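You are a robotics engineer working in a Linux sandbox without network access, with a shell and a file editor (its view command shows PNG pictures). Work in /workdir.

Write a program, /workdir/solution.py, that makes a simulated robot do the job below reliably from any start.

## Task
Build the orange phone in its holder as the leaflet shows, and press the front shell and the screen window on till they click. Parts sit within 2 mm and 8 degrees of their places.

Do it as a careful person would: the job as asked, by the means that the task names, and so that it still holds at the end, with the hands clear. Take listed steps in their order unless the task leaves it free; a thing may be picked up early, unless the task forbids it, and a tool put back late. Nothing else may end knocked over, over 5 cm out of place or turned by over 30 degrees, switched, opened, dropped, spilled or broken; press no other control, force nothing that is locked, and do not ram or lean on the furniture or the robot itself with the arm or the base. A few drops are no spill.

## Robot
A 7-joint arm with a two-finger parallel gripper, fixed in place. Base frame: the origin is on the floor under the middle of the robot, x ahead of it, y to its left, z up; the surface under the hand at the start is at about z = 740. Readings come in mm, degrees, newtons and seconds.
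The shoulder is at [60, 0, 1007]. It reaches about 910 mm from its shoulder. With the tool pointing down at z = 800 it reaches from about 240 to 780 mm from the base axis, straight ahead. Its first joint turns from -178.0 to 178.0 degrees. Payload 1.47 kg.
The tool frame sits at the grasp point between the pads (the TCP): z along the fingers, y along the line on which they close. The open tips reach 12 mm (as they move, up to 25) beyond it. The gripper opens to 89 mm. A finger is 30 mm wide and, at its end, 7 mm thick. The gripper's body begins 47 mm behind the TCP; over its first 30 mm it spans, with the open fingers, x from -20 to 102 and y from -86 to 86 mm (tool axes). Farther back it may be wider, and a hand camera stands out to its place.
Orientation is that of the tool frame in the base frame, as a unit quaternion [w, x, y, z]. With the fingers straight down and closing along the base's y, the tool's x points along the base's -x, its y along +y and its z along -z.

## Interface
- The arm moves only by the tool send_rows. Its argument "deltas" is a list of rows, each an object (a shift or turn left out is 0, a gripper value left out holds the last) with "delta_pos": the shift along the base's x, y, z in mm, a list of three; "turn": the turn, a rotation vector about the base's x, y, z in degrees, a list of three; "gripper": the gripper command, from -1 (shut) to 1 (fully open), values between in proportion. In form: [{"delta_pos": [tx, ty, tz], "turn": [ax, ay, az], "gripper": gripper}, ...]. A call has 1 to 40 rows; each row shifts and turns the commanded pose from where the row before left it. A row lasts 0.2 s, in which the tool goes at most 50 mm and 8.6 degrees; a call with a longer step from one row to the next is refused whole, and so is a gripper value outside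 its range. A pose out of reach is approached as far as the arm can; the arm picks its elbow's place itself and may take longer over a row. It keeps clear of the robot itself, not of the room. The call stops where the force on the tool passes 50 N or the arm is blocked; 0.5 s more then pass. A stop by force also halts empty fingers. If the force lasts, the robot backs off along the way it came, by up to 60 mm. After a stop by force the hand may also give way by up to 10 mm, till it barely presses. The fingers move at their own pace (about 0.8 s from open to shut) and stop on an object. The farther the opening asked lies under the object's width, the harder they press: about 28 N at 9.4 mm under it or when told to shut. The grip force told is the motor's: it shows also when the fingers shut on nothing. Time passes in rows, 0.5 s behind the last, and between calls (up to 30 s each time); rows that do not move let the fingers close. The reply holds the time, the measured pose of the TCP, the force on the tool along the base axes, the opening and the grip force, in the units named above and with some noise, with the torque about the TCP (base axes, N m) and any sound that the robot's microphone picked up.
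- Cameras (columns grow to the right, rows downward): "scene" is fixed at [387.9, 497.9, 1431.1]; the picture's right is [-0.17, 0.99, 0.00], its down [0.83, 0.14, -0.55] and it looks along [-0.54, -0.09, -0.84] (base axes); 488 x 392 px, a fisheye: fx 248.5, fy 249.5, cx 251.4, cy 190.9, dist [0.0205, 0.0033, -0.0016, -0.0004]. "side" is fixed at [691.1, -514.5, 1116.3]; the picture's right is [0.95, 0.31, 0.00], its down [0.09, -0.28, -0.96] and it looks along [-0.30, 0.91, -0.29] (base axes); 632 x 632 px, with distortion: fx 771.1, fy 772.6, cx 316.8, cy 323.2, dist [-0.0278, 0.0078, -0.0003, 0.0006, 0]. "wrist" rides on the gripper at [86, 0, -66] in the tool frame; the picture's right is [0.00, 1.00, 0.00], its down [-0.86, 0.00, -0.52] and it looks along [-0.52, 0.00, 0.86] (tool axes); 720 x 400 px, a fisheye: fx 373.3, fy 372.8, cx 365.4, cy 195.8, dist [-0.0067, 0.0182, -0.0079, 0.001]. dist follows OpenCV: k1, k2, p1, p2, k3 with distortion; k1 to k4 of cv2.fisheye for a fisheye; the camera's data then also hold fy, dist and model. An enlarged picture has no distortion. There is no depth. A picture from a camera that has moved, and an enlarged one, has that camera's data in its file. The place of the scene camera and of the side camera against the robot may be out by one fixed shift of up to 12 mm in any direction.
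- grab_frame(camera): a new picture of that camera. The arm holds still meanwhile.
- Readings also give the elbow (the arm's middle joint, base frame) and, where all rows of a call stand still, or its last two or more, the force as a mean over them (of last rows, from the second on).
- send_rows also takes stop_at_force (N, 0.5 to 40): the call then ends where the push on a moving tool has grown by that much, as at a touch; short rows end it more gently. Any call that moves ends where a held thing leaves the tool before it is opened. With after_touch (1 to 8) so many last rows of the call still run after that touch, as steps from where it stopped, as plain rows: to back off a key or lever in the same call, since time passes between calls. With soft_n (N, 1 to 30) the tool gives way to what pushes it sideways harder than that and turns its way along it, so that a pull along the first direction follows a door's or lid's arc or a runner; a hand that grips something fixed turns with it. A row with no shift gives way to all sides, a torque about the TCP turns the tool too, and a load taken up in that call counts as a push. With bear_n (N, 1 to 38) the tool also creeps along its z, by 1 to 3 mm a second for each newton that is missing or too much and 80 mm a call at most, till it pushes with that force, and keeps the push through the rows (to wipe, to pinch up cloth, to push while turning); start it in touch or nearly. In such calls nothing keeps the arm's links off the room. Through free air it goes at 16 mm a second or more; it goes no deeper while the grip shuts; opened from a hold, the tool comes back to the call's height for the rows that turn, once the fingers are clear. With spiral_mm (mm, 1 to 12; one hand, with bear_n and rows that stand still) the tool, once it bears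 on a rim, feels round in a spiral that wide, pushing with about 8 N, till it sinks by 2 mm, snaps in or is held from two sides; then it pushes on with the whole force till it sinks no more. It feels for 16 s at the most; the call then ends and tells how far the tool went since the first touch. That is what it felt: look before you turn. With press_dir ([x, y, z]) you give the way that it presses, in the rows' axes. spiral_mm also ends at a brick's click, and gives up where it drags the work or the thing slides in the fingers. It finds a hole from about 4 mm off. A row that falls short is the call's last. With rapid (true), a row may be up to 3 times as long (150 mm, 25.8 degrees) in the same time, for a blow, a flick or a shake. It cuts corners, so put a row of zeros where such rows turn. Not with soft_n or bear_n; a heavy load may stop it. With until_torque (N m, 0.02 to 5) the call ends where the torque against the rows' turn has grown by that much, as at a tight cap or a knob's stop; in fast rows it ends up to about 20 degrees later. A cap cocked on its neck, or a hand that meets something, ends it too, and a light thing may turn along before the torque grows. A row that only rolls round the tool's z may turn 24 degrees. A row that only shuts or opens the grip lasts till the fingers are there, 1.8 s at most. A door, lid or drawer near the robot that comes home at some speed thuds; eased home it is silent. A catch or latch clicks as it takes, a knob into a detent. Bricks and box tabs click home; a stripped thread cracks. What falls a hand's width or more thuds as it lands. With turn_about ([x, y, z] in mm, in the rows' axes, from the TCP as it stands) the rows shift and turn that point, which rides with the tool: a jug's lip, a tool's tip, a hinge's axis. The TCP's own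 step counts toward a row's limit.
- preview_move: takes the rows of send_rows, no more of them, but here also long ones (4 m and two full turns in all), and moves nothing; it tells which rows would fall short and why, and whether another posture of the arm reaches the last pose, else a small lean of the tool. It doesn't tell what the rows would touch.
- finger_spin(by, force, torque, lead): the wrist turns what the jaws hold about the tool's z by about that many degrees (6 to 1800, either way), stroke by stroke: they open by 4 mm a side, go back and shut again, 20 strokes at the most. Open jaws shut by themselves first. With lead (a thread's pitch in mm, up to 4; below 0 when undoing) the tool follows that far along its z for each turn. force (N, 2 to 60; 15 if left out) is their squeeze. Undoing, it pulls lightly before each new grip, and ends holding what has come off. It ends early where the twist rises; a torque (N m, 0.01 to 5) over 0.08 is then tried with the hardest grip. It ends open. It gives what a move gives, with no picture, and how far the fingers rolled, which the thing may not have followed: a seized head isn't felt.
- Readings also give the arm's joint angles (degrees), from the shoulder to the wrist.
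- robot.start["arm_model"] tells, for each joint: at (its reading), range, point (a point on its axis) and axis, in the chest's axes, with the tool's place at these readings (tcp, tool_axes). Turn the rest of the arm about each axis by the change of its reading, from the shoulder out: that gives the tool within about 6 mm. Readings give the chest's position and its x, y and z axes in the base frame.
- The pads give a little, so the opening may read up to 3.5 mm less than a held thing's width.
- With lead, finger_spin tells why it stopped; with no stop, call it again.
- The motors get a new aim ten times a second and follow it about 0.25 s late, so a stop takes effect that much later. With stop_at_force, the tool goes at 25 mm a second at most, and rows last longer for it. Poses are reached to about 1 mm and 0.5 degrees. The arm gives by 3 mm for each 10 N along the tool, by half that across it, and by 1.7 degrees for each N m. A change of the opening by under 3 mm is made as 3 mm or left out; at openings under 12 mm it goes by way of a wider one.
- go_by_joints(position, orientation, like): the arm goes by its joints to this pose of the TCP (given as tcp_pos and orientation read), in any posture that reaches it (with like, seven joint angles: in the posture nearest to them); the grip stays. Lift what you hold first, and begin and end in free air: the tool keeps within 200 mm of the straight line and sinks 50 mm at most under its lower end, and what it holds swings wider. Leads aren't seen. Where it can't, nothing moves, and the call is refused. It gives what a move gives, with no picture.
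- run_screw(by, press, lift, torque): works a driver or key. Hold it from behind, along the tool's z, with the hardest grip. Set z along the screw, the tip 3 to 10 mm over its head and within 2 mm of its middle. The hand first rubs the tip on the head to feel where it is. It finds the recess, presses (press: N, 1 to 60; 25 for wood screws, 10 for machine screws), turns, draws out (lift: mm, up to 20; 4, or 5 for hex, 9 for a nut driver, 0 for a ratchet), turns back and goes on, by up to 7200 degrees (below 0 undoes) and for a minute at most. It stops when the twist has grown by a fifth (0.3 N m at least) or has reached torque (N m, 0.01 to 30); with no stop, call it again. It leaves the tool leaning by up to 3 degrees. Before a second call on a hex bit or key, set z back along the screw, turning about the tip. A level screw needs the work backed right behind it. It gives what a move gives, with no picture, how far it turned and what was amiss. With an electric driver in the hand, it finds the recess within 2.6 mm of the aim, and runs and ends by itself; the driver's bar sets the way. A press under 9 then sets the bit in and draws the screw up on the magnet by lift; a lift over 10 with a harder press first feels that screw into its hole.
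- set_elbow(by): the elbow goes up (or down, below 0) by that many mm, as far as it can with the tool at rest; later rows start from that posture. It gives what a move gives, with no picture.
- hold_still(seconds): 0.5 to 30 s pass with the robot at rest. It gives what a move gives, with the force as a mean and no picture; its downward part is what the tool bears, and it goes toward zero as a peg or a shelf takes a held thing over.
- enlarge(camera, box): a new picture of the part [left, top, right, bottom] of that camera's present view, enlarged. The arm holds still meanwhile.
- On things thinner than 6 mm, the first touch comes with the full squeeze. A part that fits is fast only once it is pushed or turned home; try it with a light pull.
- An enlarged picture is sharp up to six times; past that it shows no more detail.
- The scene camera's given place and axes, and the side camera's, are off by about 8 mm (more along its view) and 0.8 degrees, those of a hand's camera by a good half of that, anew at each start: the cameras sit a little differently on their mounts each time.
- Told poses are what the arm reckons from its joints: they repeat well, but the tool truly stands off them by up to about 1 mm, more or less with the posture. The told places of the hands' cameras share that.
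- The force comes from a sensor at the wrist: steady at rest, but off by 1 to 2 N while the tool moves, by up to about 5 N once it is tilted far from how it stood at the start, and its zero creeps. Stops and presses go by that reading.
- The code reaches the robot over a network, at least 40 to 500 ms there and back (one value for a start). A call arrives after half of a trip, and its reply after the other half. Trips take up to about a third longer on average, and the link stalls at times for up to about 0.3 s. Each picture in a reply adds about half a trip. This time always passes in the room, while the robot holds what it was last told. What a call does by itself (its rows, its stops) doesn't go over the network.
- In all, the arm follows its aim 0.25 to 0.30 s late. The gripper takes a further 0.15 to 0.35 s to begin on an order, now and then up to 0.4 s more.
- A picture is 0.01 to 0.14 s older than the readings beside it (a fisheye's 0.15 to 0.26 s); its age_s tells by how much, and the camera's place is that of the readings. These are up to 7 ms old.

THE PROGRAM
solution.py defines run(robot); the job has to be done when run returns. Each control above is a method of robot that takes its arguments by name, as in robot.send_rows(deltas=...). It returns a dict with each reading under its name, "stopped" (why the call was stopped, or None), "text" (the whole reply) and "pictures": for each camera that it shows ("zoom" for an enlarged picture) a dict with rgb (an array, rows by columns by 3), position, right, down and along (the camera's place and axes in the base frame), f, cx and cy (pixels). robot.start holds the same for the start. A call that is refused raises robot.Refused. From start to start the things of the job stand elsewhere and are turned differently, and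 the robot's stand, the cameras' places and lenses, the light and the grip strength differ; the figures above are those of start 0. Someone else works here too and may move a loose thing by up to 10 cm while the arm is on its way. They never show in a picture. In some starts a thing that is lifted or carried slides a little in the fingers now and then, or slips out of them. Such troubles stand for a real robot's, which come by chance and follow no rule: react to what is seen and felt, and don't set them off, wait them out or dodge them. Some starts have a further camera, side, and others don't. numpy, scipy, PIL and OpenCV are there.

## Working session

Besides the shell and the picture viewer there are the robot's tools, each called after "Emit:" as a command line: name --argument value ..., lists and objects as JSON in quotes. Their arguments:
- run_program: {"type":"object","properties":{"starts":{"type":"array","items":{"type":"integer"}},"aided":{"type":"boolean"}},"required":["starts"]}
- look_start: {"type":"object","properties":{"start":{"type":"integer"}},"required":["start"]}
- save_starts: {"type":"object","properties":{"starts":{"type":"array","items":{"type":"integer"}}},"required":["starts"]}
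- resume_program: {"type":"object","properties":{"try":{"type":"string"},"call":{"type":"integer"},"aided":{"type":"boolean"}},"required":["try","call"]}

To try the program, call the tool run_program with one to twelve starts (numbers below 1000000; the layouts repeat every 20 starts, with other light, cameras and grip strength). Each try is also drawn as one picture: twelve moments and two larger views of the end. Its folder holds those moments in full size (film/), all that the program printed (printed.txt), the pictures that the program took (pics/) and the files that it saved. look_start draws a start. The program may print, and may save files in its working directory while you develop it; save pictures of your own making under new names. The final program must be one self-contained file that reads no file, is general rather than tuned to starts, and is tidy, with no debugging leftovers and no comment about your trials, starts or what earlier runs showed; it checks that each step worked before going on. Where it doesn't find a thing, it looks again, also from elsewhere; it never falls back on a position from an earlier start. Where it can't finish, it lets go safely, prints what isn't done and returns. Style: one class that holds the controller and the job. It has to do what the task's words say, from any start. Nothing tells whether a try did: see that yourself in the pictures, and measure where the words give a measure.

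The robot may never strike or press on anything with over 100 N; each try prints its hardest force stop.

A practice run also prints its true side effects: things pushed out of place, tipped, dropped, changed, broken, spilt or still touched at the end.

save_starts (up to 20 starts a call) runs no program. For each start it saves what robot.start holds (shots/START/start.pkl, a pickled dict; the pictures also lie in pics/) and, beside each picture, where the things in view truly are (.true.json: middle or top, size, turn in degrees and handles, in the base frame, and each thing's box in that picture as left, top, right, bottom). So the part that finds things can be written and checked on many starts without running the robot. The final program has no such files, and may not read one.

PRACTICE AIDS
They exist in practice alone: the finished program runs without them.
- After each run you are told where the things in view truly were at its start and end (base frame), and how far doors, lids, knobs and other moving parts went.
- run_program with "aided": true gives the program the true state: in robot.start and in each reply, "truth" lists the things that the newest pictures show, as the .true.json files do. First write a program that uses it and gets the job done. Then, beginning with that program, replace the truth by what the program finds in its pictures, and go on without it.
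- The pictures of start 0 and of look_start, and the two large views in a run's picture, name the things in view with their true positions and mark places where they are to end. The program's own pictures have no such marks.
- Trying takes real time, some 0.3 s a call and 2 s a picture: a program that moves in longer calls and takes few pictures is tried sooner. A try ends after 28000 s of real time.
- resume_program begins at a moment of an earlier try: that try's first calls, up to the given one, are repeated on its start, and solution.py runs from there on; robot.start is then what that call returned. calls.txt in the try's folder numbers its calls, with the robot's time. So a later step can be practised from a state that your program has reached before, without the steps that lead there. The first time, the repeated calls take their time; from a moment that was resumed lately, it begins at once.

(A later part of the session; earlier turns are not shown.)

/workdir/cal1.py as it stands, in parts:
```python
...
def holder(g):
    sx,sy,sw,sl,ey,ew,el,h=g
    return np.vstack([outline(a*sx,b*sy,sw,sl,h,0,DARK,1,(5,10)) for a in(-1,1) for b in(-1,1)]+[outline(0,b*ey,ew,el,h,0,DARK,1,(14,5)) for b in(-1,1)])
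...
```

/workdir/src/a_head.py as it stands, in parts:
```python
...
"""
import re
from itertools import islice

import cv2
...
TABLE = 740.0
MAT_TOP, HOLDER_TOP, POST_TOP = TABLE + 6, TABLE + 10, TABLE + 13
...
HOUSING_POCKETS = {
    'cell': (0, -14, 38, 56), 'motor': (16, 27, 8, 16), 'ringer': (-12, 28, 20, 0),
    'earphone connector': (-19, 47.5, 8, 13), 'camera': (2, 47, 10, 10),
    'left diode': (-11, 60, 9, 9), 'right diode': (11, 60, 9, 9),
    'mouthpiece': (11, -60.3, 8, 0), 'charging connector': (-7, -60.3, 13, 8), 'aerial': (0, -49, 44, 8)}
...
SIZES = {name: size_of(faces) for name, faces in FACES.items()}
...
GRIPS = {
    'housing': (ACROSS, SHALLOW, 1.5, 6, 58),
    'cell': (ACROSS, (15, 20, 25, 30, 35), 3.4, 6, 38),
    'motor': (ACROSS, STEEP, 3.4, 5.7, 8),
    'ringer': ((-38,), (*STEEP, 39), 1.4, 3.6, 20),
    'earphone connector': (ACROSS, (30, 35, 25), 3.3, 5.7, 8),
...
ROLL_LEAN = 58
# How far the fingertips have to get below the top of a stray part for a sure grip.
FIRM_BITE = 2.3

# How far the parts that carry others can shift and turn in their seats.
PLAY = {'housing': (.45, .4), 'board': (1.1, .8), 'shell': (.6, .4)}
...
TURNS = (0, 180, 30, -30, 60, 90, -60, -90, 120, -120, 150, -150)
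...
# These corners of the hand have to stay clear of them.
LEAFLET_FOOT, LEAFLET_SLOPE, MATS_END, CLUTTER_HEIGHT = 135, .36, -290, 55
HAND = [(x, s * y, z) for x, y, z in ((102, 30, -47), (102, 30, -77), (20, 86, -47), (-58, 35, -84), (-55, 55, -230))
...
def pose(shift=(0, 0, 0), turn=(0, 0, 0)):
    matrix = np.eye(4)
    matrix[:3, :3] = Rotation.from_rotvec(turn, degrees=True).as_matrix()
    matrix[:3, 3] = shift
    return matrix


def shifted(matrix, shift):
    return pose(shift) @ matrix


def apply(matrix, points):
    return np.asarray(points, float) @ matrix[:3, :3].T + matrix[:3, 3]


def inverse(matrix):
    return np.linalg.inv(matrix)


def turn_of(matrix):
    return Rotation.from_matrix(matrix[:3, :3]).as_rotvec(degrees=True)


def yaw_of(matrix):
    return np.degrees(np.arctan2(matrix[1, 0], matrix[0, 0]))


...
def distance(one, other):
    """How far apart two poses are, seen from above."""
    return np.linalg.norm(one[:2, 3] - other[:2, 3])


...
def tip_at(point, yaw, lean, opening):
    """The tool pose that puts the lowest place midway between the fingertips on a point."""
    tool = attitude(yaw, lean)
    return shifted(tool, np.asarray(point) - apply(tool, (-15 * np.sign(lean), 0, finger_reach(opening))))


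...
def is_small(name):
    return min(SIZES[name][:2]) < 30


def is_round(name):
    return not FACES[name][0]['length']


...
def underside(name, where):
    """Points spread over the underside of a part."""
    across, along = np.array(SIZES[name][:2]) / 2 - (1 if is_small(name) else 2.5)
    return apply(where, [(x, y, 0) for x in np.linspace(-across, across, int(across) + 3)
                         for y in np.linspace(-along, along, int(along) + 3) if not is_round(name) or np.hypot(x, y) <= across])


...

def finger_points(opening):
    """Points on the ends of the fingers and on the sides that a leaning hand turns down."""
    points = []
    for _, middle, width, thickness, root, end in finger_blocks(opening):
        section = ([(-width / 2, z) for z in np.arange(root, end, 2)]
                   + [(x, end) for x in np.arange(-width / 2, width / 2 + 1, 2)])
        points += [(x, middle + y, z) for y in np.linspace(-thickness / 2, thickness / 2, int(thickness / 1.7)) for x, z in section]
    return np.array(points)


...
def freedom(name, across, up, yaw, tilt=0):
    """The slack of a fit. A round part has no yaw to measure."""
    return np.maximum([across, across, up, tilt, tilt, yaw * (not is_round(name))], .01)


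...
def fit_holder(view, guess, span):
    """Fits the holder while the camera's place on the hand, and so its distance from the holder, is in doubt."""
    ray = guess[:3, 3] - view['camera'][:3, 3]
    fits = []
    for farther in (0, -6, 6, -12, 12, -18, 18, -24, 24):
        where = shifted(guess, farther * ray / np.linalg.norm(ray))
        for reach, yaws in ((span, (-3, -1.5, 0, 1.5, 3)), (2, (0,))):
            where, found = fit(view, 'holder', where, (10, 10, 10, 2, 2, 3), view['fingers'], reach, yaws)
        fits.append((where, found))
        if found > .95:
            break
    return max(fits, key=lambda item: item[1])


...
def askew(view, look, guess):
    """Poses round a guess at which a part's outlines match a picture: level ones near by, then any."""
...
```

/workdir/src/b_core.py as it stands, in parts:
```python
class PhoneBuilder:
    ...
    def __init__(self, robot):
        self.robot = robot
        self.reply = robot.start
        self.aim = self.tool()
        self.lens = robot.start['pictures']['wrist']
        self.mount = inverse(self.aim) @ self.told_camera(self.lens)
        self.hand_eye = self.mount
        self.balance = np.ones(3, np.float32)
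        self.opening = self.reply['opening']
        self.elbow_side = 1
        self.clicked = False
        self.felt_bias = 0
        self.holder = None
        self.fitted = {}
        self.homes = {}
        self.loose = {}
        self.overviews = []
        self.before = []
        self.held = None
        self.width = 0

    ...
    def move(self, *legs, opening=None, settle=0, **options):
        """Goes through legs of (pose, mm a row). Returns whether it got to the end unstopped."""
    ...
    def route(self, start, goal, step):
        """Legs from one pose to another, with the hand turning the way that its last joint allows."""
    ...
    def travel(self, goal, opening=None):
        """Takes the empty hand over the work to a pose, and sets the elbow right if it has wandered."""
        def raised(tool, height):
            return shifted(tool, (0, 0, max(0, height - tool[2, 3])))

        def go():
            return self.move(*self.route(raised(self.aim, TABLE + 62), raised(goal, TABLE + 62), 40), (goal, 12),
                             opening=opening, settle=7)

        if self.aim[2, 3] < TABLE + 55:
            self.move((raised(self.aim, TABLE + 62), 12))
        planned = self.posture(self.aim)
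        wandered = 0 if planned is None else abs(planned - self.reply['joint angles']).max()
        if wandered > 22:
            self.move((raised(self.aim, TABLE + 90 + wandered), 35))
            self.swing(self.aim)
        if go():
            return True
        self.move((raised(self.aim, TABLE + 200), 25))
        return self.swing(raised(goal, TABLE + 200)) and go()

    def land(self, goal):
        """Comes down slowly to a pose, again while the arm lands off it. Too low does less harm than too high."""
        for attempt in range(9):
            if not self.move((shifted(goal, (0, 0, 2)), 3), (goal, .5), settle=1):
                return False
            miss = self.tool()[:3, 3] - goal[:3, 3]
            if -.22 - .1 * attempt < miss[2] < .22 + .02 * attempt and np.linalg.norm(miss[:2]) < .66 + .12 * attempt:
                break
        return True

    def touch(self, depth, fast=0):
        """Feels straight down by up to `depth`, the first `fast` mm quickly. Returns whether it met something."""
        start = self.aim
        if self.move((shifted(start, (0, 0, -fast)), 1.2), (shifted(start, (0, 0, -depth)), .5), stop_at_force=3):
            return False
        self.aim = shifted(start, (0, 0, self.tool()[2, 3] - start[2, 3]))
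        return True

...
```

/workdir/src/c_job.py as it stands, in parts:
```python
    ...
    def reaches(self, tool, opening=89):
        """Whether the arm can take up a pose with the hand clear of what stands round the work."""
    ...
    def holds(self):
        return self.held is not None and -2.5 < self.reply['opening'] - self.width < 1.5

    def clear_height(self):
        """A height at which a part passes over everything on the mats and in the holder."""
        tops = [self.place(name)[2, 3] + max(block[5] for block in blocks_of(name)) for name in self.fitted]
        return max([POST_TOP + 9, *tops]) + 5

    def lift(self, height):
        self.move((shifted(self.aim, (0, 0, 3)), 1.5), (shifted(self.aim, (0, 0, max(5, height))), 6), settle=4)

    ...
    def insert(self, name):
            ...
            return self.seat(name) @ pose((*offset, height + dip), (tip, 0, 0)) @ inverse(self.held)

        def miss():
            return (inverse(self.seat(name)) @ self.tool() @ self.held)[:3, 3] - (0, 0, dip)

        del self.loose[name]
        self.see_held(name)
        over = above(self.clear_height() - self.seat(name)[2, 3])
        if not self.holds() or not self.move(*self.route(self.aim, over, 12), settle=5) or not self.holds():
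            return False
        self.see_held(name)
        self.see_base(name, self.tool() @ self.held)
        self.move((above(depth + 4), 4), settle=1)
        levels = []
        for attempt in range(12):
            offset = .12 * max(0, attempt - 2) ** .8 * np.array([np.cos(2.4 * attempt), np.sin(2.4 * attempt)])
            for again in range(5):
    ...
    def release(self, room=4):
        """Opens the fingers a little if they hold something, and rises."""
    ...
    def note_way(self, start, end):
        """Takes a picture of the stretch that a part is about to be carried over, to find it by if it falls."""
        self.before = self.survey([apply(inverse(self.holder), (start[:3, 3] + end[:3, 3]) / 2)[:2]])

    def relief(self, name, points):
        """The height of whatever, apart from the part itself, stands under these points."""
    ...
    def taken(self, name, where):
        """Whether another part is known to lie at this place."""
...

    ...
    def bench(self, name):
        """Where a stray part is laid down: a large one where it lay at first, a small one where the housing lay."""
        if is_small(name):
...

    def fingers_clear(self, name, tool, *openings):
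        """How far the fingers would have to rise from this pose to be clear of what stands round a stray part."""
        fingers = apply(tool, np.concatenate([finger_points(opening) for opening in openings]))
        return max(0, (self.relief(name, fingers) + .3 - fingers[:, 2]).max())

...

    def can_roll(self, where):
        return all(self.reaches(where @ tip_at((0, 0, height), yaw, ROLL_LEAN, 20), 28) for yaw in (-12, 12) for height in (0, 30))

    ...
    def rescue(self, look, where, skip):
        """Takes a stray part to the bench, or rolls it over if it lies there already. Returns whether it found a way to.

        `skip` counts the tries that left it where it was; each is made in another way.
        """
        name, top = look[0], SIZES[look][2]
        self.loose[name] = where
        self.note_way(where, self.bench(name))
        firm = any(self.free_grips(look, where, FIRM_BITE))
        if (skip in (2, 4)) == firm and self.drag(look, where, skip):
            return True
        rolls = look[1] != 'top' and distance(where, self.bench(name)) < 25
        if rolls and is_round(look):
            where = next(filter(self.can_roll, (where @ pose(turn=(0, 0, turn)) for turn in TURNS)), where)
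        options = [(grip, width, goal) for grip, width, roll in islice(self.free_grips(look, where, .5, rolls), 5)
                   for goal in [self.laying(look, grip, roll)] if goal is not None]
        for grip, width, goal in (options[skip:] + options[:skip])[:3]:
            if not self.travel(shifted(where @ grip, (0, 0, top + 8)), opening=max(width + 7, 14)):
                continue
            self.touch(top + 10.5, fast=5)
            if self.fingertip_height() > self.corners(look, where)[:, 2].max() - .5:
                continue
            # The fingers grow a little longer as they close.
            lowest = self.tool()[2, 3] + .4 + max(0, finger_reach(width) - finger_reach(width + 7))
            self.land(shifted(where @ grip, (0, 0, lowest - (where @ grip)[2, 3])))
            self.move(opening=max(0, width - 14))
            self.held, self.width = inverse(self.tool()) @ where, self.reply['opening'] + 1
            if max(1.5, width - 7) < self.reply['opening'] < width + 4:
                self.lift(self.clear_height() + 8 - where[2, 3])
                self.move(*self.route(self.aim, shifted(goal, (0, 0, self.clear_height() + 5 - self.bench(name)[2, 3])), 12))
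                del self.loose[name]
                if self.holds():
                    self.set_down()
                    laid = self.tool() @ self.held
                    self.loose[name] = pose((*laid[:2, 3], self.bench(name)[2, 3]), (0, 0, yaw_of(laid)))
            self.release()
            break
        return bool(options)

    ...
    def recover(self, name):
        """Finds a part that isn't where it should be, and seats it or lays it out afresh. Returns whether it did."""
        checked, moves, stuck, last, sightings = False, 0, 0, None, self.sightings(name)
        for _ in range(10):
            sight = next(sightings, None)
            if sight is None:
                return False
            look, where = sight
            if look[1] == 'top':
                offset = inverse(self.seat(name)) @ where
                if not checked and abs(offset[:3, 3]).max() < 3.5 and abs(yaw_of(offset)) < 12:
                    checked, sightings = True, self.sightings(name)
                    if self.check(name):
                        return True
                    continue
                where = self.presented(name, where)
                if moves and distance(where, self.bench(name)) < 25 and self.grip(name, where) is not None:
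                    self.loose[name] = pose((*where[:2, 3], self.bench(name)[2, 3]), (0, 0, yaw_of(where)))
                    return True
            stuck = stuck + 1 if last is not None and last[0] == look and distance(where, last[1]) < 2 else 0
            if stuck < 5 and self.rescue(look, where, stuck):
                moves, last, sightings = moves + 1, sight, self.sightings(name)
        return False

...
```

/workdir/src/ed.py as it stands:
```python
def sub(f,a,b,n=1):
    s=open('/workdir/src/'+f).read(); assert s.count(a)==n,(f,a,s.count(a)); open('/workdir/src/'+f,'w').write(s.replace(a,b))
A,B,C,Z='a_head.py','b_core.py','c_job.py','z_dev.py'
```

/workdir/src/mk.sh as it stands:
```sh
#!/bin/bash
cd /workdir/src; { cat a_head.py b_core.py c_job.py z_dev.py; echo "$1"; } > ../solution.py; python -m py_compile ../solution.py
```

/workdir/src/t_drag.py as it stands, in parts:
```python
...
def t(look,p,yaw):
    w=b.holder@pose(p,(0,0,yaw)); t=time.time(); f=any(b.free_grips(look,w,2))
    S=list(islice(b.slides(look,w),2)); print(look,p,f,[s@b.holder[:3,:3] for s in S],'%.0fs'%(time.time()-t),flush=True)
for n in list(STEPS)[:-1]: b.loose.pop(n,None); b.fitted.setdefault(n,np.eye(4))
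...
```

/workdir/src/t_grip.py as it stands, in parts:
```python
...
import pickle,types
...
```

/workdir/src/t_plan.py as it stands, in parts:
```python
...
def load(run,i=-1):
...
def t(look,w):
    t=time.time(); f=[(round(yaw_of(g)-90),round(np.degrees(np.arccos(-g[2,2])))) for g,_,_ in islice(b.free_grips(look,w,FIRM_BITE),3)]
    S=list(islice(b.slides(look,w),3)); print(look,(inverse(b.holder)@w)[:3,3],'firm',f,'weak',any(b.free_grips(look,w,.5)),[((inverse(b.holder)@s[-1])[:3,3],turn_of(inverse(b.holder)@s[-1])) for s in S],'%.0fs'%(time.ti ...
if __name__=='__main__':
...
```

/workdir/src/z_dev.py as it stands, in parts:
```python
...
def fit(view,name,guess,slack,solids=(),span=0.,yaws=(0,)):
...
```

```bash
cd /workdir; cat t_ask.py; awk '/TOSS board/{f=1} f' runs/031_start1104/log.txt | grep -v "fit#\|state\|TRUE\|EXAM\|recog" | awk '/^RESCUE/{n++} n>=2&&n<=3' | cut -c1-150 | head -50
```

```text
import os,sys,pickle,re,glob,time
exec(open('/workdir/src/a_head.py').read())
np.set_printoptions(precision=1,suppress=True)
for run in sys.argv[1:]:
  for d in sorted(glob.glob('runs/'+run+'*')):
    L=open(d+'/log.txt').read().split('\n'); cur=None; n=0; seen=set()
    st=sorted(glob.glob(d+'/state_*.pkl'),key=lambda s:int(s.split('_')[-1][:-4])); H=pickle.load(open(st[-1],'rb'))['holder']
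    for i,l in enumerate(L):
        if l.startswith('EXAMINE'):
            T=[x for x in L[i:i+12] if 'TRUE' in x]; F=[x for x in L[i:i+14] if 'fit#' in x]
            if not F or '/top' not in F[0]: continue
            k=int(re.search(r'fit#(\d+)',F[0])[1]); f=pickle.load(open(d+'/fit%04d.pkl'%k,'rb')); name=f['name'][0]
            if max(SIZES[name])<25 or not T or (os.environ.get("S") and not is_small(name)): continue
            c=np.array([float(x) for x in re.search(r'\[(.*?)\]',T[0])[1].split()]); g=inverse(H)@f['guess']
            e=np.linalg.norm(g[:2,3]-c[:2])
            key=(T[0],round(e/12))
            if key in seen: continue
            seen.add(key)
            v=f['view']; v['image']=cv2.imread(d+'/img%04d.jpg'%v['id'])[:,:,::-1].astype(np.float32)
            guess=pose(f['guess'][:3,3],(0,0,yaw_of(H))); t=time.time()
            s,look,w=recognise(v,name,guess,f['solids'],3.5); R=inverse(H)@w
            print(d[-4:],k,name,'lead off %.0f'%e,'s=%.2f'%s,look[1],'err',apply(R,(0,0,SIZES[name][2]/2))-c,'yaw %.0f tilt %.0f'%(yaw_of(R),np.degrees(np.arccos(R[2,2]))),'| true',re.search('yaw.*tilt \S+',T[0])[0],'%.0fs'%(time.time()-t),flush=True)
RESCUE ('board', 'top') [60.57 14.59 0.43][-2.28 4.48 -6.20] 1
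      844 send t=2462.6 p=[457.9, -240.7, 945.0] F=[-0.3, 0.7, -0.1] o=88.4 [70, 35, -114, 139, 72, 55, -86]  
   drag False [60.57 14.59 0.43][-2.28 4.48 -6.20]
   grips [(0, 20, 0, '1.6'), (-180, 20, 0, '1.6'), (0, 32, 0, '1.6'), (0, 10, 0, '1.6'), (-180, 10, 0, '1.6')]
      846 send t=2483.8 p=[428.1, -147.3, 790.6] F=[-0.3, 0.9, -0.2] o=56.5 [48, 80, -89, 116, 63, 98, 118]  
      847 send t=2488.8 p=[427.9, -147.6, 778.9] F=[-0.7, 1.4, -0.3] o=56.7  T21 
   touch True tip 3.45 proud -6.05
      848 send t=2491.1 p=[427.7, -147.7, 781.0] F=[-0.4, 0.9, -0.1] o=56.5   
      849 send t=2493.2 p=[427.8, -147.7, 780.8] F=[-0.3, 1.0, -0.4] o=56.5   
      850 send t=2495.2 p=[428.0, -147.8, 780.6] F=[-0.5, 0.8, -0.1] o=56.5   
      851 send t=2497.7 p=[428.0, -155.0, 782.3] F=[-0.7, -1.5, -0.1] o=31.9  stopped in row 1: the held thing left the tool; the commanded pose is no
RELEASE board
      852 send t=2498.7 p=[428.4, -154.3, 782.1] F=[-0.4, 1.2, -0.1] o=35.9   
      853 send t=2500.4 p=[428.3, -153.6, 800.7] F=[-0.5, 0.7, -0.2] o=35.9   
      854 send t=2502.4 p=[427.9, -153.8, 864.9] F=[-0.3, 1.0, 0.0] o=35.9   
      855 go_b t=2504.1 p=[428.4, -153.7, 864.8] F=[-0.6, 1.1, 0.0] o=35.9 [47, 40, -79, 117, 32, 81, 137]  
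      856 send t=2512.6 p=[437.7, -152.0, 855.0] F=[-0.3, 0.9, -0.1] o=88.4 [159, 10, -176, 156, 70, 10, -85]  
      858 send t=2520.3 p=[437.8, -152.0, 906.8] F=[-0.2, 0.7, 0.2] o=88.4   
      859 go_b t=2522.5 p=[438.1, -152.2, 906.3] F=[-0.6, 0.7, 0.3] o=88.4 [88, 47, -117, 153, 82, 54, -84]  
      860 send t=2525.5 p=[438.3, -196.5, 854.7] F=[-0.6, 0.5, 0.0] o=88.4 [71, 35, -102, 150, 90, 46, -98]  
   examine ('top', '[59.67 15.34 0.05][-2.00 4.86 -6.13]')
RESCUE ('board', 'top') [59.67 15.34 0.05][-2.00 4.86 -6.13] 2
      862 send t=2529.3 p=[458.1, -240.7, 945.1] F=[-0.7, 0.6, 0.2] o=88.4 [68, 36, -113, 139, 73, 56, -87]  
   grips [(-180, 20, 0, '2.0'), (-180, 10, 0, '2.0'), (-180, 32, 0, '2.0'), (0, 10, 0, '2.1'), (0, 20, 0, '2.1')]
      864 send t=2538.4 p=[434.5, -147.0, 790.7] F=[-0.7, 0.9, -0.2] o=56.5 [41, 83, -87, 103, 57, 108, 121]  
      865 send t=2543.7 p=[434.8, -147.3, 777.9] F=[-0.5, 0.8, 0.0] o=56.5   
   touch False tip 1.82 proud -7.68
      866 send t=2545.9 p=[434.5, -147.6, 779.5] F=[-0.2, 0.8, -0.1] o=56.5   
      867 send t=2551.8 p=[435.0, -147.3, 779.1] F=[0.8, 2.2, 1.8] o=53.5   
      868 send t=2554.7 p=[434.6, -147.2, 805.0] F=[-0.6, 0.6, -0.1] o=35.7 [41, 82, -88, 102, 56, 109, 120]  
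      869 send t=2558.9 p=[471.0, -332.6, 804.6] F=[-0.3, 0.8, -0.2] o=35.7 [14, 85, -87, 78, 54, 100, 109]  
RELEASE board
      870 send t=2560.4 p=[470.7, -332.8, 804.8] F=[-0.4, 0.5, 0.2] o=41.6   
      871 send t=2562.2 p=[471.6, -332.8, 823.1] F=[-0.4, 0.7, 0.0] o=41.6   
      872 send t=2563.4 p=[470.7, -334.0, 866.4] F=[-0.7, 0.7, 0.2] o=41.6   
      873 go_b t=2565.3 p=[471.8, -333.1, 865.8] F=[-0.7, 0.9, 0.1] o=41.6 [4, 52, -54, 80, 16, 88, 127]  
      874 send t=2573.9 p=[458.2, -241.5, 945.7] F=[-0.7, 0.5, 0.2] o=88.8 [43, -55, -76, 140, -59, 40, 3]  
   arrivals#875 ['[12.02 -9.68]']
      876 send t=2576.2 p=[458.0, -241.3, 966.6] F=[-0.4, 0.5, 0.1] o=88.8   
      877 go_b t=2580.4 p=[458.8, -241.1, 967.2] F=[-0.4, 0.6, 0.4] o=88.8 [65, 45, -115, 137, 75, 66, -87]  
      878 send t=2584.1 p=[415.7, -108.6, 862.3] F=[-0.5, 0.5, 0.3] o=88.8 [94, 59, -110, 162, 96, 58, -84]  
   examine None
   cand board [('0.99', '[59.63 16.68]', -14), ('0.67', '[68.68 15.29]', -6), ('0.57', '[54.27 -9.12]', -16)]
      880 send t=2593.8 p=[439.9, -146.6, 845.5] F=[-0.7, 0.8, 0.2] o=88.8 [78, 53, -101, 155, 99, 57, -92]  
      882 send t=2601.5 p=[439.6, -191.6, 845.2] F=[-0.4, 0.6, 0.2] o=88.8 [66, 50, -99, 150, 97, 59, -98]  
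   examine ('top', '[56.76 15.64 -4.48][-10.55 7.08 -12.68]')
```

```bash
cd /workdir/src && cat > /tmp/e.py <<'E'
from ed import *
sub(A,'''    fits = []
    for where in askew(view, look, guess):
        for _ in range(3):
            where, found = fit(view, look, where, freedom(look, 5, 5, 5, 8), solids, 2.5, (-2, 0, 2))
        fits.append((where, found))
    return max(fits, key=lambda item: item[1])
''','''    def refined(where):
        for _ in range(3):
            where, found = fit(view, look, where, freedom(look, 5, 5, 5, 8), solids, 2.5, (-2, 0, 2))
        return where, found

    best = max(map(refined, askew(view, look, guess)), key=lambda item: item[1])
    for rise, pitch, roll in [*np.diag([6, 6, 8]), *np.diag([-6, -6, -8]), (6, 6, 0), (6, -6, 0), (-6, 6, 0), (-6, -6, 0)]:
        if .35 < best[1] < .85:
            best = max(best, refined(shifted(best[0], (0, 0, rise)) @ pose(turn=(pitch, roll, 0))), key=lambda item: item[1])
    return best
''')
sub(A,'''def finger_points(opening):''','''@lru_cache
def finger_points(opening):''')
sub(A,'import re\n','import re\nfrom functools import lru_cache\n')
sub(A,'''LEAFLET_FOOT, LEAFLET_SLOPE, MATS_END, CLUTTER_HEIGHT = 135, .36, -290, 55''','''LEAFLET_FOOT, LEAFLET_SLOPE, MATS_END, MATS_FRONT, CLUTTER_HEIGHT = 135, .36, -290, -150, 55''')
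s=open('c_job.py').read()
a=s.index('    def fingers_clear('); b=s.index('    def can_roll(')
s=s[:a]+'''    def map_round(self, name, where):
        """Charts the relief round a stray part."""
        ticks = np.arange(0, 440, CHART_GRAIN)
        corner = where[:2, 3] - 220
        self.chart = corner, np.array([self.relief(name, np.add([(x, y, 0) for y in ticks], (*corner, 0))) for x in ticks])

    def charted(self, points):
        corner, heights = self.chart
        return heights[tuple(np.rint((points[:, :2] - corner) / CHART_GRAIN).astype(int).clip(0, len(heights) - 1).T)]

    def fingers_clear(self, tool, *openings):
        """How far the fingers would have to rise from this pose to be clear of what stands round a stray part."""
        fingers = apply(tool, np.concatenate([finger_points(opening) for opening in openings]))
        return max(0, (self.charted(fingers) + .3 - fingers[:, 2]).max())

    def free_grips(self, look, where, bite, rolls=False):
        """Ways to take a stray part by at least `bite` mm, as (tool pose against it, width, roll), best first."""
        across, along, top = SIZES[look]
        top = GRIPS[look[0]][3] if look[1] == 'top' else top
        low, options = min(.5, top - 3.5), []
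        # The hand may stand more upright than a tilted part; it then bites by the part's lower edge.
        ways = product((20, 32, 45, 10), range(0, 360, 15), (0,) if is_small(look) else (0, -.36, .36),
                       (0,) if where[2, 2] > .995 else (0, .5, .8))
        for lean, yaw, end, upright in [(ROLL_LEAN, 0, 0, 0), *ways] if rolls else ways:
            sine, cosine = abs(np.sin(np.radians(yaw))), abs(np.cos(np.radians(yaw)))
            width = across if is_round(look) else across * cosine + along * sine
            slant = width - (across if is_round(look) or cosine > sine else along)
            if width < 70 and slant < 8:
                pinch = where @ pose(turn=(0, 0, yaw)) @ pose((0, end * (along if cosine > sine else across), 0))
                cant = upright * np.arcsin(pinch[2, 0])
                tool = pinch @ pose(turn=(0, np.degrees(cant), 0)) @ tip_at((0, 0, low - width / 2 * abs(np.sin(cant))), 0, lean, width)
                rise = self.fingers_clear(tool, width + 1, width + 8)
                if top - low - rise > bite:
                    cost = (2 * max(0, low + rise + FIRM_BITE - top) + .3 * max(1.5, rise) + min(abs(slant), 2)
                            + 3 * abs(end) + 5 * abs(cant) - 5 * (lean == ROLL_LEAN))
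                    options.append((round(cost, 1), shifted(tool, (0, 0, rise)), width, lean))
        for _, tool, width, lean in sorted(options, key=lambda option: option[0]):
            if self.reaches(tool, width + 8) and self.reaches(shifted(tool, (0, 0, 30)), width + 8):
                past_tipping = np.clip(1.2 * np.degrees(np.arctan2(along, top)), 65, 88)
                yield inverse(where) @ tool, width, past_tipping * (lean == ROLL_LEAN)

    def settled(self, look, where):
        """The pose in which a part comes to rest from this one, and how much of it has run into something."""
        under = underside(look, where)
        ground = self.charted(under)
        bumps = ground > under[:, 2] + 1.8
        plane = np.c_[np.ones(len(under)), under[:, :2] - where[:2, 3]]
        height, *slope = linprog((1, 0, 0), -plane, -np.where(bumps, TABLE, ground), bounds=[(0, None), (-.6, .6), (-.6, .6)]).x
        tilt = np.degrees(np.arctan((slope[1], -slope[0], 0))) * (not is_small(look))
        return pose((*where[:2, 3], height), tilt) @ pose(turn=(0, 0, yaw_of(where))), bumps.sum()

    def slides(self, look, where):
        """Ways along the ground to where a stray part can be taken, each a list of poses, shortest first."""
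        start, leaning = self.settled(look, where if is_small(look) else shifted(where, (0, 0, 1.5)))
        rear = max(LEAFLET_FOOT - max(SIZES[look]) / 2 - 5, (inverse(self.holder) @ start)[1, 3] + 1)
        ways, seen = [((0, 0), [start])], {(0, 0)}
        for cell, way in islice(ways, 700):
            if len(way) > 2 and all(any(self.free_grips(look, place, FIRM_BITE)) for place in way[:-3:-1]):
                yield way
                continue
            for step in ((0, -1), (1, 0), (-1, 0), (0, 1)):
                beside = tuple(np.add(cell, step))
                if beside not in seen:
                    place, bumps = self.settled(look, shifted(way[-1], 4 * self.holder[:3, :2] @ step))
                    drop = (start if is_small(look) else way[-1])[2, 3] - place[2, 3]
                    if (bumps <= leaning and drop < 2.5 and place[2, 3] < start[2, 3] + 3
                            and MATS_FRONT < (inverse(self.holder) @ place)[1, 3] < rear):
                        seen.add(beside)
                        ways.append((beside, [*way, place]))

    def drag(self, look, where, skip):
        """Slides a stray part under a fingertip to where it can be taken. Returns whether it found a way to."""
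        top = (0, 0, SIZES[look][2])
        tips = [tip_at(apply(where, top), yaw_of(self.holder) + turn, lean, -2) for lean in (30, 45, 58, 15) for turn in TURNS]
        ways = list(islice(self.slides(look, where), 3))
        for way in ways[skip % 3:] + ways[:skip % 3]:
            shifts = [apply(place, top) - apply(way[0], top) for place in way]
            for tip in tips:
                tools = [shifted(tip, shift) for shift in shifts]
                if (not any(self.fingers_clear(tool, -2) for tool in tools)
                        and all(self.reaches(tool, 0) for tool in (tip, tools[-1]))
                        and self.travel(shifted(tip, (0, 0, 9)), opening=0)):
                    if self.touch(14, fast=4):
                        start = self.aim
                        self.move(*[(shifted(start, shift), 2.1) for shift in shifts], settle=2, bear_n=4, press_dir=[0, 0, -1])
                        self.aim, self.loose[look[0]] = self.tool(), way[-1]
                    self.release()
                    return True
        return False

'''+s[b:]
open('c_job.py','w').write(s)
sub(A,'import islice','import islice, product')
sub(A,'''FIRM_BITE = 2.3
''','''FIRM_BITE = 2.3
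CHART_GRAIN = .7
''')
sub(B,'''        self.before = []
''','''        self.before = []
        self.chart = None
''')
sub(B,'''    def land(self, goal):''','''    def carry(self, goal):
        """Takes a part gently to a pose in free air, by a way over the work if the arm can't go straight."""
        return self.move(*self.route(self.aim, goal, 12), settle=5) or self.holds() and self.travel(goal)

    def land(self, goal):''')
sub(B,'Takes the empty hand over','Takes the hand over')
sub(C,"not self.move(*self.route(self.aim, over, 12), settle=5) or","not self.carry(over) or")
sub(C,'''        self.note_way(where, self.bench(name))
''','''        self.note_way(where, self.bench(name))
        self.map_round(name, where)
''')
sub(C,'''            if not self.travel(shifted(where @ grip, (0, 0, top + 8)), opening=max(width + 7, 14)):
''','''            if not all(self.travel(shifted(where @ grip, (0, 0, height)), opening=max(width + 7, 14)) for height in (45, top + 8)):
''')
sub(C,'''                self.lift(self.clear_height() + 8 - where[2, 3])
                self.move(*self.route(self.aim, shifted(goal, (0, 0, self.clear_height() + 5 - self.bench(name)[2, 3])), 12))
''','''                self.lift(self.clear_height() + 15 - where[2, 3])
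                self.carry(shifted(goal, (0, 0, self.clear_height() + 12 - self.bench(name)[2, 3])))
''')
E
PYTHONPATH=. python /tmp/e.py; python - <<'E'
s=open('t_plan.py').read()
s=s.replace("    t=time.time(); f=","    t=time.time(); b.map_round(look[0],w); f=").replace("turn_of(inverse(b.holder)@s[-1]))","turn_of(inverse(b.holder)@s[-1]).round().tolist())").replace("((inverse(b.holder)@s[-1])[:3,3],","((inverse(b.holder)@s[-1])[:3,3].round().tolist(),").replace("slides(look,w),3)","slides(look,w),2)")
open('t_plan.py','w').write(s)
E
cat > /tmp/t2.py <<'E'
exec(open('t_plan.py').read().split("if __name__=='__main__':\n    load")[0])
import re
for run in ['030_start1073','030_start1074']+['031_start%d'%k for k in (1087,1088,1089,1091,1092,1095,1104)]:
    L=open('/workdir/runs/%s/log.txt'%run).read().split('TOSS board')[1]; k=int(re.search(r'state (\d+)',L)[1])
    m=re.search(r"recognise 0.[89]\d top \[(.*?)\]\[(.*?)\]",L); p,r=[[float(x) for x in g.split()] for g in m.groups()]
    load(run,k); print(run[-4:],r)
    for n in HOUSING_POCKETS: b.fitted[n]=np.eye(4); b.loose.pop(n,None)
    t(('board','top'),b.holder@pose(p,r))
E
(cd ..; python t_ask.py 031_start1087 031_start1104 031_start1088 > /tmp/ask.txt) & python /tmp/t2.py; wait; cat /tmp/ask.txt
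```

```text
1073 [-0.17, 20.16, 0.09]
('board', 'top') [49.7 20.4 -1.9] firm [] weak False [([46.0, -128.0, -2.0], [8.0, 0.0, 1.0])] 6s
1074 [0.0, -26.25, 0.7]
('board', 'top') [66.6 15.3  0.6] firm [] weak False [([79.0, 23.0, -0.0], [4.0, -1.0, 1.0]), ([83.0, -5.0, -0.0], [-3.0, -6.0, 2.0])] 5s
1087 [-0.26, 19.76, -0.2]
('board', 'top') [51.7  8.2 -2.5] firm [] weak False [] 7s
1088 [-0.72, 24.34, 0.4]
('board', 'top') [46.   2.8  0.2] firm [] weak False [] 5s
1089 [-0.05, -17.59, 0.33]
('board', 'top') [66.7 13.3 -3. ] firm [] weak False [([75.0, 9.0, -1.0], [4.0, -0.0, -0.0]), ([79.0, 13.0, -1.0], [4.0, -0.0, -0.0])] 4s
1091 [0.22, -17.62, 2.61]
('board', 'top') [73.5 27.6 -2.6] firm [] weak False [([81.0, -4.0, -4.0], [0.0, 0.0, 2.0]), ([81.0, -8.0, -4.0], [0.0, 0.0, 2.0])] 6s
1092 [-0.4, 11.8, -0.81]
('board', 'top') [64.7 15.6 -5. ] firm [] weak False [] 3s
1095 [-0.01, -15.87, 1.43]
('board', 'top') [77.8 20.3 -3.9] firm [] weak True [([86.0, -8.0, -5.0], [0.0, 0.0, 2.0]), ([86.0, -12.0, -5.0], [0.0, 0.0, 2.0])] 6s
1104 [-2.28, 4.48, -6.2]
('board', 'top') [60.6 14.8  0.2] firm [] weak True [([69.0, -17.0, -2.0], [-0.0, 4.0, -7.0]), ([69.0, -21.0, -2.0], [-0.0, 4.0, -7.0])] 4s
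1087 106 board lead off 2 s=0.93 top err [0.  1.2 0. ] yaw -0 tilt 20 | true yaw -0 tilt 20 7s
1087 131 board lead off 36 s=0.91 top err [-0.3  1.3  0.5] yaw -2 tilt 19 | true yaw -2 tilt 19 8s
1087 156 board lead off 4 s=0.92 top err [-0.6  0.7  0.6] yaw -2 tilt 19 | true yaw -2 tilt 19 8s
1087 331 board lead off 192 s=0.23 top err [227.5  42.1   6.4] yaw -1 tilt 21 | true yaw -2 tilt 19 7s
1087 405 board lead off 5 s=0.91 top err [ 0.1  1.3 -0.2] yaw -0 tilt 20 | true yaw -0 tilt 20 7s
1087 455 board lead off 38 s=0.88 top err [-0.1  0.4 -0.1] yaw -1 tilt 19 | true yaw -1 tilt 19 7s
1087 480 board lead off 3 s=0.89 top err [-0.6  0.8 -0.2] yaw -1 tilt 19 | true yaw -1 tilt 19 7s
1087 505 board lead off 3 s=0.89 top err [ 0.   1.  -0.2] yaw -1 tilt 19 | true yaw -1 tilt 19 7s
1087 530 board lead off 3 s=0.88 top err [0.2 0.9 0.3] yaw 21 tilt 3 | true yaw 21 tilt 3 7s
1087 555 board lead off 2 s=0.90 top err [0.2 1.2 1. ] yaw -32 tilt 0 | true yaw -32 tilt 0 7s
1087 597 call keys lead off 11 s=1.17 top err [ 0.2  0.8 -0.5] yaw 11 tilt 0 | true yaw 11 tilt 0 7s
1087 625 call keys lead off 1 s=1.19 top err [-0.7  0.4 -0.6] yaw 1 tilt 0 | true yaw 1 tilt 0 2s
1104 178 board lead off 2 s=0.89 top err [ 0.2  0.4 -0.3] yaw -6 tilt 5 | true yaw -6 tilt 5 7s
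1104 203 board lead off 2 s=0.86 top err [-0.  -0.1 -0.4] yaw -6 tilt 5 | true yaw -6 tilt 5 7s
1104 228 board lead off 2 s=0.88 top err [0.1 0.6 0.3] yaw -6 tilt 5 | true yaw -6 tilt 5 6s
1104 253 board lead off 45 s=0.49 top err [-13.5   2.8  -0. ] yaw -13 tilt 4 | true yaw -13 tilt 4 7s
1104 277 board lead off 4 s=0.87 top err [ 0.1 -0.6 -0.5] yaw -13 tilt 4 | true yaw -13 tilt 4 7s
1104 302 board lead off 0 s=0.85 top err [-0.2 -0.2 -0.4] yaw -20 tilt 4 | true yaw -20 tilt 4 7s
1104 352 board lead off 2 s=0.86 top err [-0.2 -0.6 -0.4] yaw -20 tilt 4 | true yaw -20 tilt 4 5s
1104 602 board lead off 22 s=0.88 top err [ 0.2  0.3 -0.5] yaw -20 tilt 4 | true yaw -20 tilt 4 6s
1104 627 board lead off 193 s=0.13 top err [221.9  34.1   1.2] yaw 27 tilt 6 | true yaw -20 tilt 4 6s
1088 110 board lead off 3 s=0.81 top err [0.5 0.8 0.2] yaw 0 tilt 25 | true yaw 0 tilt 24 7s
1088 135 board lead off 4 s=0.82 top err [0.8 0.7 0.2] yaw -0 tilt 22 | true yaw 0 tilt 23 7s
1088 160 board lead off 3 s=0.77 top err [0.2 0.5 0.4] yaw 0 tilt 25 | true yaw 0 tilt 25 7s
1088 185 board lead off 4 s=0.83 top err [-0.   1.5  0.3] yaw 2 tilt 25 | true yaw 2 tilt 25 7s
1088 260 board lead off 199 s=0.19 top err [190.4  90.2   3.2] yaw -0 tilt 6 | true yaw 2 tilt 25 6s
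1088 334 board lead off 265 s=0.34 top err [-246.6 -104.3    2.5] yaw 2 tilt 6 | true yaw 2 tilt 25 6s
1088 358 board lead off 256 s=0.10 top err [-217.6   87.7   -2.7] yaw 39 tilt 2 | true yaw 2 tilt 25 6s
1088 555 board lead off 18 s=0.83 top err [ 0.   1.2 -0.2] yaw 2 tilt 25 | true yaw 2 tilt 25 7s/workdir/t_ask.py:22: SyntaxWarning: invalid escape sequence '\S'
  print(d[-4:],k,name,'lead off %.0f'%e,'s=%.2f'%s,look[1],'err',apply(R,(0,0,SIZES[name][2]/2))-c,'yaw %.0f tilt %.0f'%(yaw_of(R),np.degrees(np.arccos(R[2,2]))),'| true',re.search('yaw.*tilt \S+',T[0])[0],'%.0fs'%(time.time()-t),flush=True)
```

```bash
cd /workdir/src && cat > /tmp/t3.py <<'E'
exec(open('t_plan.py').read().split("if __name__=='__main__':\n    load")[0])
import re
T=[]
for run in ['031_start%d'%k for k in (1087,1088,1092)]:
    L=open('/workdir/runs/%s/log.txt'%run).read().split('TOSS board')[1]; k=int(re.search(r'state (\d+)',L)[1])
    m=re.search(r"recognise 0.[89]\d top \[(.*?)\]\[(.*?)\]",L); p,r=[[float(x) for x in g.split()] for g in m.groups()]
    load(run,k)
    for n in HOUSING_POCKETS: b.fitted[n]=np.eye(4); b.loose.pop(n,None)
    look=('board','top'); w=b.holder@pose(p,r); b.map_round('board',w)
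    g=np.array([(x,y,0) for y in range(150,-220,-1) for x in range(-100,260)]); T.append(b.charted(apply(b.holder,g)).reshape(370,360))
    s,l=b.settled(look,shifted(w,(0,0,1.5))); print(run,l,(inverse(b.holder)@s)[:3,3]); o=[]
    for i in range(42):
        s,bm=b.settled(look,shifted(s,-4*b.holder[:3,1])); W=inverse(b.holder)@s; o.append('%.0f:%.1f/%d(%.0f,%.0f)'%(W[1,3],W[2,3],bm,*turn_of(W)[:2]))
    print(' '.join(o))
cv2.imwrite('/workdir/v/a.png',((np.hstack(T)-738)*9).clip(0,255).astype(np.uint8))
E
python /tmp/t3.py
```

```text
031_start1087 0 [51.7  8.2 -2.3]
4:-2.3/0(-0,21) 0:-2.3/0(-0,21) -4:-2.3/0(-0,21) -8:-2.3/0(-0,21) -12:-2.3/0(-0,21) -16:-2.3/0(0,22) -20:-2.3/0(0,23) -24:-2.3/0(0,23) -28:-2.3/0(0,23) -32:-2.3/0(0,23) -36:-2.3/0(0,23) -40:-2.7/0(0,22) -44:-2.7/0(0,21) -48:-2.7/0(0,21) -52:-2.7/0(0,21) -56:-2.7/0(0,21) -60:-2.7/0(0,21) -64:-2.7/0(0,21) -68:-2.7/0(0,21) -72:-2.7/0(0,21) -76:-2.7/0(0,21) -80:-2.7/0(0,21) -84:-2.7/0(0,21) -88:-2.7/0(0,21) -92:-2.7/0(0,21) -96:-2.7/0(0,21) -100:-2.7/0(0,21) -104:-2.8/0(6,3) -108:-2.7/21(7,-1) -112:-2.0/14(7,-3) -116:-1.4/9(7,-6) -120:-1.9/1(3,-0) -124:-2.0/0(3,-0) -128:-2.2/0(3,-0) -132:-2.4/0(5,-6) -136:-2.7/0(5,-6) -140:-3.1/0(5,-6) -144:-7.7/0(-0,-8) -148:-7.7/0(-0,-8) -152:-7.6/0(-0,-8) -156:-7.6/0(-0,-8) -160:-7.6/0(-0,-8)
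031_start1088 0 [45.9  2.8  0.7]
-1:-1.1/0(-0,26) -5:-0.8/3(0,25) -9:-0.9/4(0,25) -13:-0.8/4(0,25) -17:-0.9/4(0,25) -21:-0.9/4(0,25) -25:-1.1/4(-0,25) -29:-1.1/4(-0,25) -33:-1.1/4(-0,25) -37:-0.8/4(-0,26) -41:-0.8/3(-0,26) -45:-0.8/3(-0,26) -49:-0.8/3(-0,26) -53:-0.8/3(-0,26) -57:-0.8/3(-0,26) -61:-0.8/3(-0,26) -65:-0.8/4(-0,26) -69:-0.8/4(-0,26) -73:-0.8/4(-0,26) -77:-0.8/4(-0,26) -81:-0.8/4(-0,26) -85:-0.8/4(1,24) -89:-0.8/4(1,23) -93:-0.9/4(1,23) -97:-0.9/3(1,23) -101:-0.9/3(1,23) -105:-0.7/6(-0,26) -109:-0.7/6(-0,26) -113:-0.7/6(-0,26) -117:-0.7/8(-0,26) -121:-0.7/4(-0,26) -125:-0.9/0(9,0) -129:-4.8/0(5,0) -133:-4.9/0(5,0) -137:-5.2/0(5,0) -141:-10.6/0(-0,-0) -145:-10.6/0(-0,-0) -149:-10.6/0(-0,-0) -153:-10.6/0(-0,-0) -157:-10.6/0(-0,-0) -161:-10.6/0(-0,-0) -165:-10.6/0(-0,-0)
031_start1092 0 [ 64.7  15.6 -10. ]
12:-10.0/13(0,0) 8:-10.0/13(0,0) 4:-10.0/12(0,0) -0:-10.0/11(0,0) -4:-10.0/10(0,0) -8:-10.0/10(0,0) -12:-10.0/9(0,0) -16:-10.0/8(0,0) -20:-10.0/6(0,0) -24:-10.0/3(0,0) -28:-10.0/1(0,0) -32:-10.0/0(0,0) -36:-10.0/0(0,0) -40:-10.0/0(0,0) -44:-10.0/0(0,0) -48:-10.0/0(0,0) -52:-10.0/0(0,0) -56:-10.0/0(0,0) -60:-10.0/0(0,0) -64:-10.1/0(0,0) -68:-10.1/1(0,0) -72:-10.1/3(0,0) -76:-10.1/5(0,0) -80:-10.1/7(0,0) -84:-10.1/8(0,0) -88:-10.1/9(0,0) -92:-10.1/12(0,0) -96:-10.1/16(0,0) -100:-10.1/24(0,0) -104:-10.1/33(0,0) -108:-10.1/38(0,0) -112:-10.1/42(0,0) -116:-10.1/44(0,0) -120:-10.1/44(0,0) -124:-10.1/43(0,0) -128:-10.1/43(0,0) -132:-10.1/47(0,0) -136:-10.1/51(0,0) -140:-10.1/52(0,0) -144:-10.1/51(0,0) -148:-10.1/49(0,0) -152:-10.1/47(0,0)
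```

View /workdir/v/a.png

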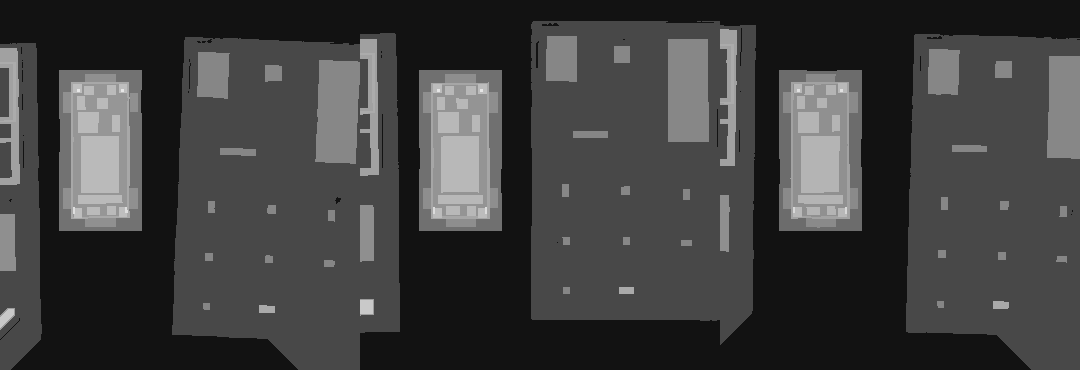

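```bash
cd /workdir/src && cat > /tmp/e.py <<'E'
from ed import *
sub(C,'''each a list of poses, shortest first."""
''','''each a list of poses, best first."""
        corners = self.corners(look, inverse(self.holder) @ where)
        forward = corners[:, 1].max() + SIZES['holder'][1] / 2 + 5
        if not is_small(look) and corners[:, 2].min() < TABLE + 3 - HOLDER_TOP and forward > 3:
            # Wedged between the holder and a mat, a large part has to go to the open table in front.
            yield [shifted(where, self.holder[:3, :2] @ shift)
                   for shift in ((0, 0), (0, -forward), (-corners[:, 0].mean() / 2, -forward))]
''')
sub(C,'''        firm = any(self.free_grips(look, where, FIRM_BITE))
        if (skip in (2, 4)) == firm and self.drag(look, where, skip):
            return True
''','')
sub(C,'''        for grip, width, goal in (options[skip:] + options[:skip])[:3]:
''','''        drags = skip % 2 == 0 if skip else not any(self.free_grips(look, where, FIRM_BITE))
        if (drags or not options) and self.drag(look, where, skip // 2):
            return True
        for grip, width, goal in (options[skip // 2:] + options[:skip // 2])[:3]:
''')
sub(C,'''        `skip` counts the tries that left it where it was; each is made in another way.''','''        `skip` counts the tries that didn't get it away; sliding and gripping then take turns, each time in another way.''')
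sub(C,'''        ways = list(islice(self.slides(look, where), 3))
        for way in ways[skip % 3:] + ways[:skip % 3]:''','''        ways = list(islice(self.slides(look, where), 3))
        for way in ways[skip:] + ways[:skip]:''')
sub(C,'''            stuck = stuck + 1 if last is not None and last[0] == look and distance(where, last[1]) < 2 else 0
            if stuck < 5 and''','''            near = 2 if self.on_bench(name, where) else 25
            stuck = stuck + 1 if last is not None and last[0] == look and distance(where, last[1]) < near else 0
            if stuck < 6 and''')
sub(C,"if moves and distance(where, self.bench(name)) < 25 and","if moves and self.on_bench(name, where) and")
sub(C,"look[1] != 'top' and distance(where, self.bench(name)) < 25","look[1] != 'top' and self.on_bench(name, where)")
sub(C,'''    def map_round(''','''    def on_bench(self, name, where):
        return distance(where, self.bench(name)) < 25

    def map_round(''')
E
PYTHONPATH=. python /tmp/e.py; python /tmp/t2.py | grep board | cut -c18-;  ./mk.sh "short(); GAP=True; TOSS=lambda g:['board',str(g.choice(['cell','ringer','window']))]; EXTRA=['cell']"
```

```text
[49.7 20.4 -1.9] firm [] weak False [([25.0, -149.0, -2.0], [-0.0, 20.0, 0.0]), ([46.0, -128.0, -2.0], [8.0, 0.0, 1.0])] 5s
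[66.6 15.3  0.6] firm [] weak False [([34.0, -149.0, 1.0], [-0.0, -26.0, 1.0]), ([79.0, 23.0, -0.0], [4.0, -1.0, 1.0])] 3s
[51.7  8.2 -2.5] firm [] weak False [([26.0, -149.0, -2.0], [-0.0, 20.0, -0.0])] 6s
[46.   2.8  0.2] firm [] weak False [([23.0, -149.0, 0.0], [-1.0, 24.0, 0.0])] 4s
[66.7 13.3 -3. ] firm [] weak False [([34.0, -149.0, -3.0], [-0.0, -18.0, 0.0]), ([75.0, 9.0, -1.0], [4.0, -0.0, -0.0])] 3s
[73.5 27.6 -2.6] firm [] weak False [([37.0, -150.0, -3.0], [0.0, -18.0, 3.0]), ([81.0, -4.0, -4.0], [0.0, 0.0, 2.0])] 5s
[64.7 15.6 -5. ] firm [] weak False [([32.0, -149.0, -5.0], [-0.0, 12.0, -1.0])] 3s
[77.8 20.3 -3.9] firm [] weak True [([39.0, -149.0, -4.0], [-0.0, -16.0, 1.0]), ([86.0, -8.0, -5.0], [0.0, 0.0, 2.0])] 5s
[60.6 14.8  0.2] firm [] weak True [([69.0, -17.0, -2.0], [-0.0, 4.0, -7.0]), ([69.0, -21.0, -2.0], [-0.0, 4.0, -7.0])] 4s
```

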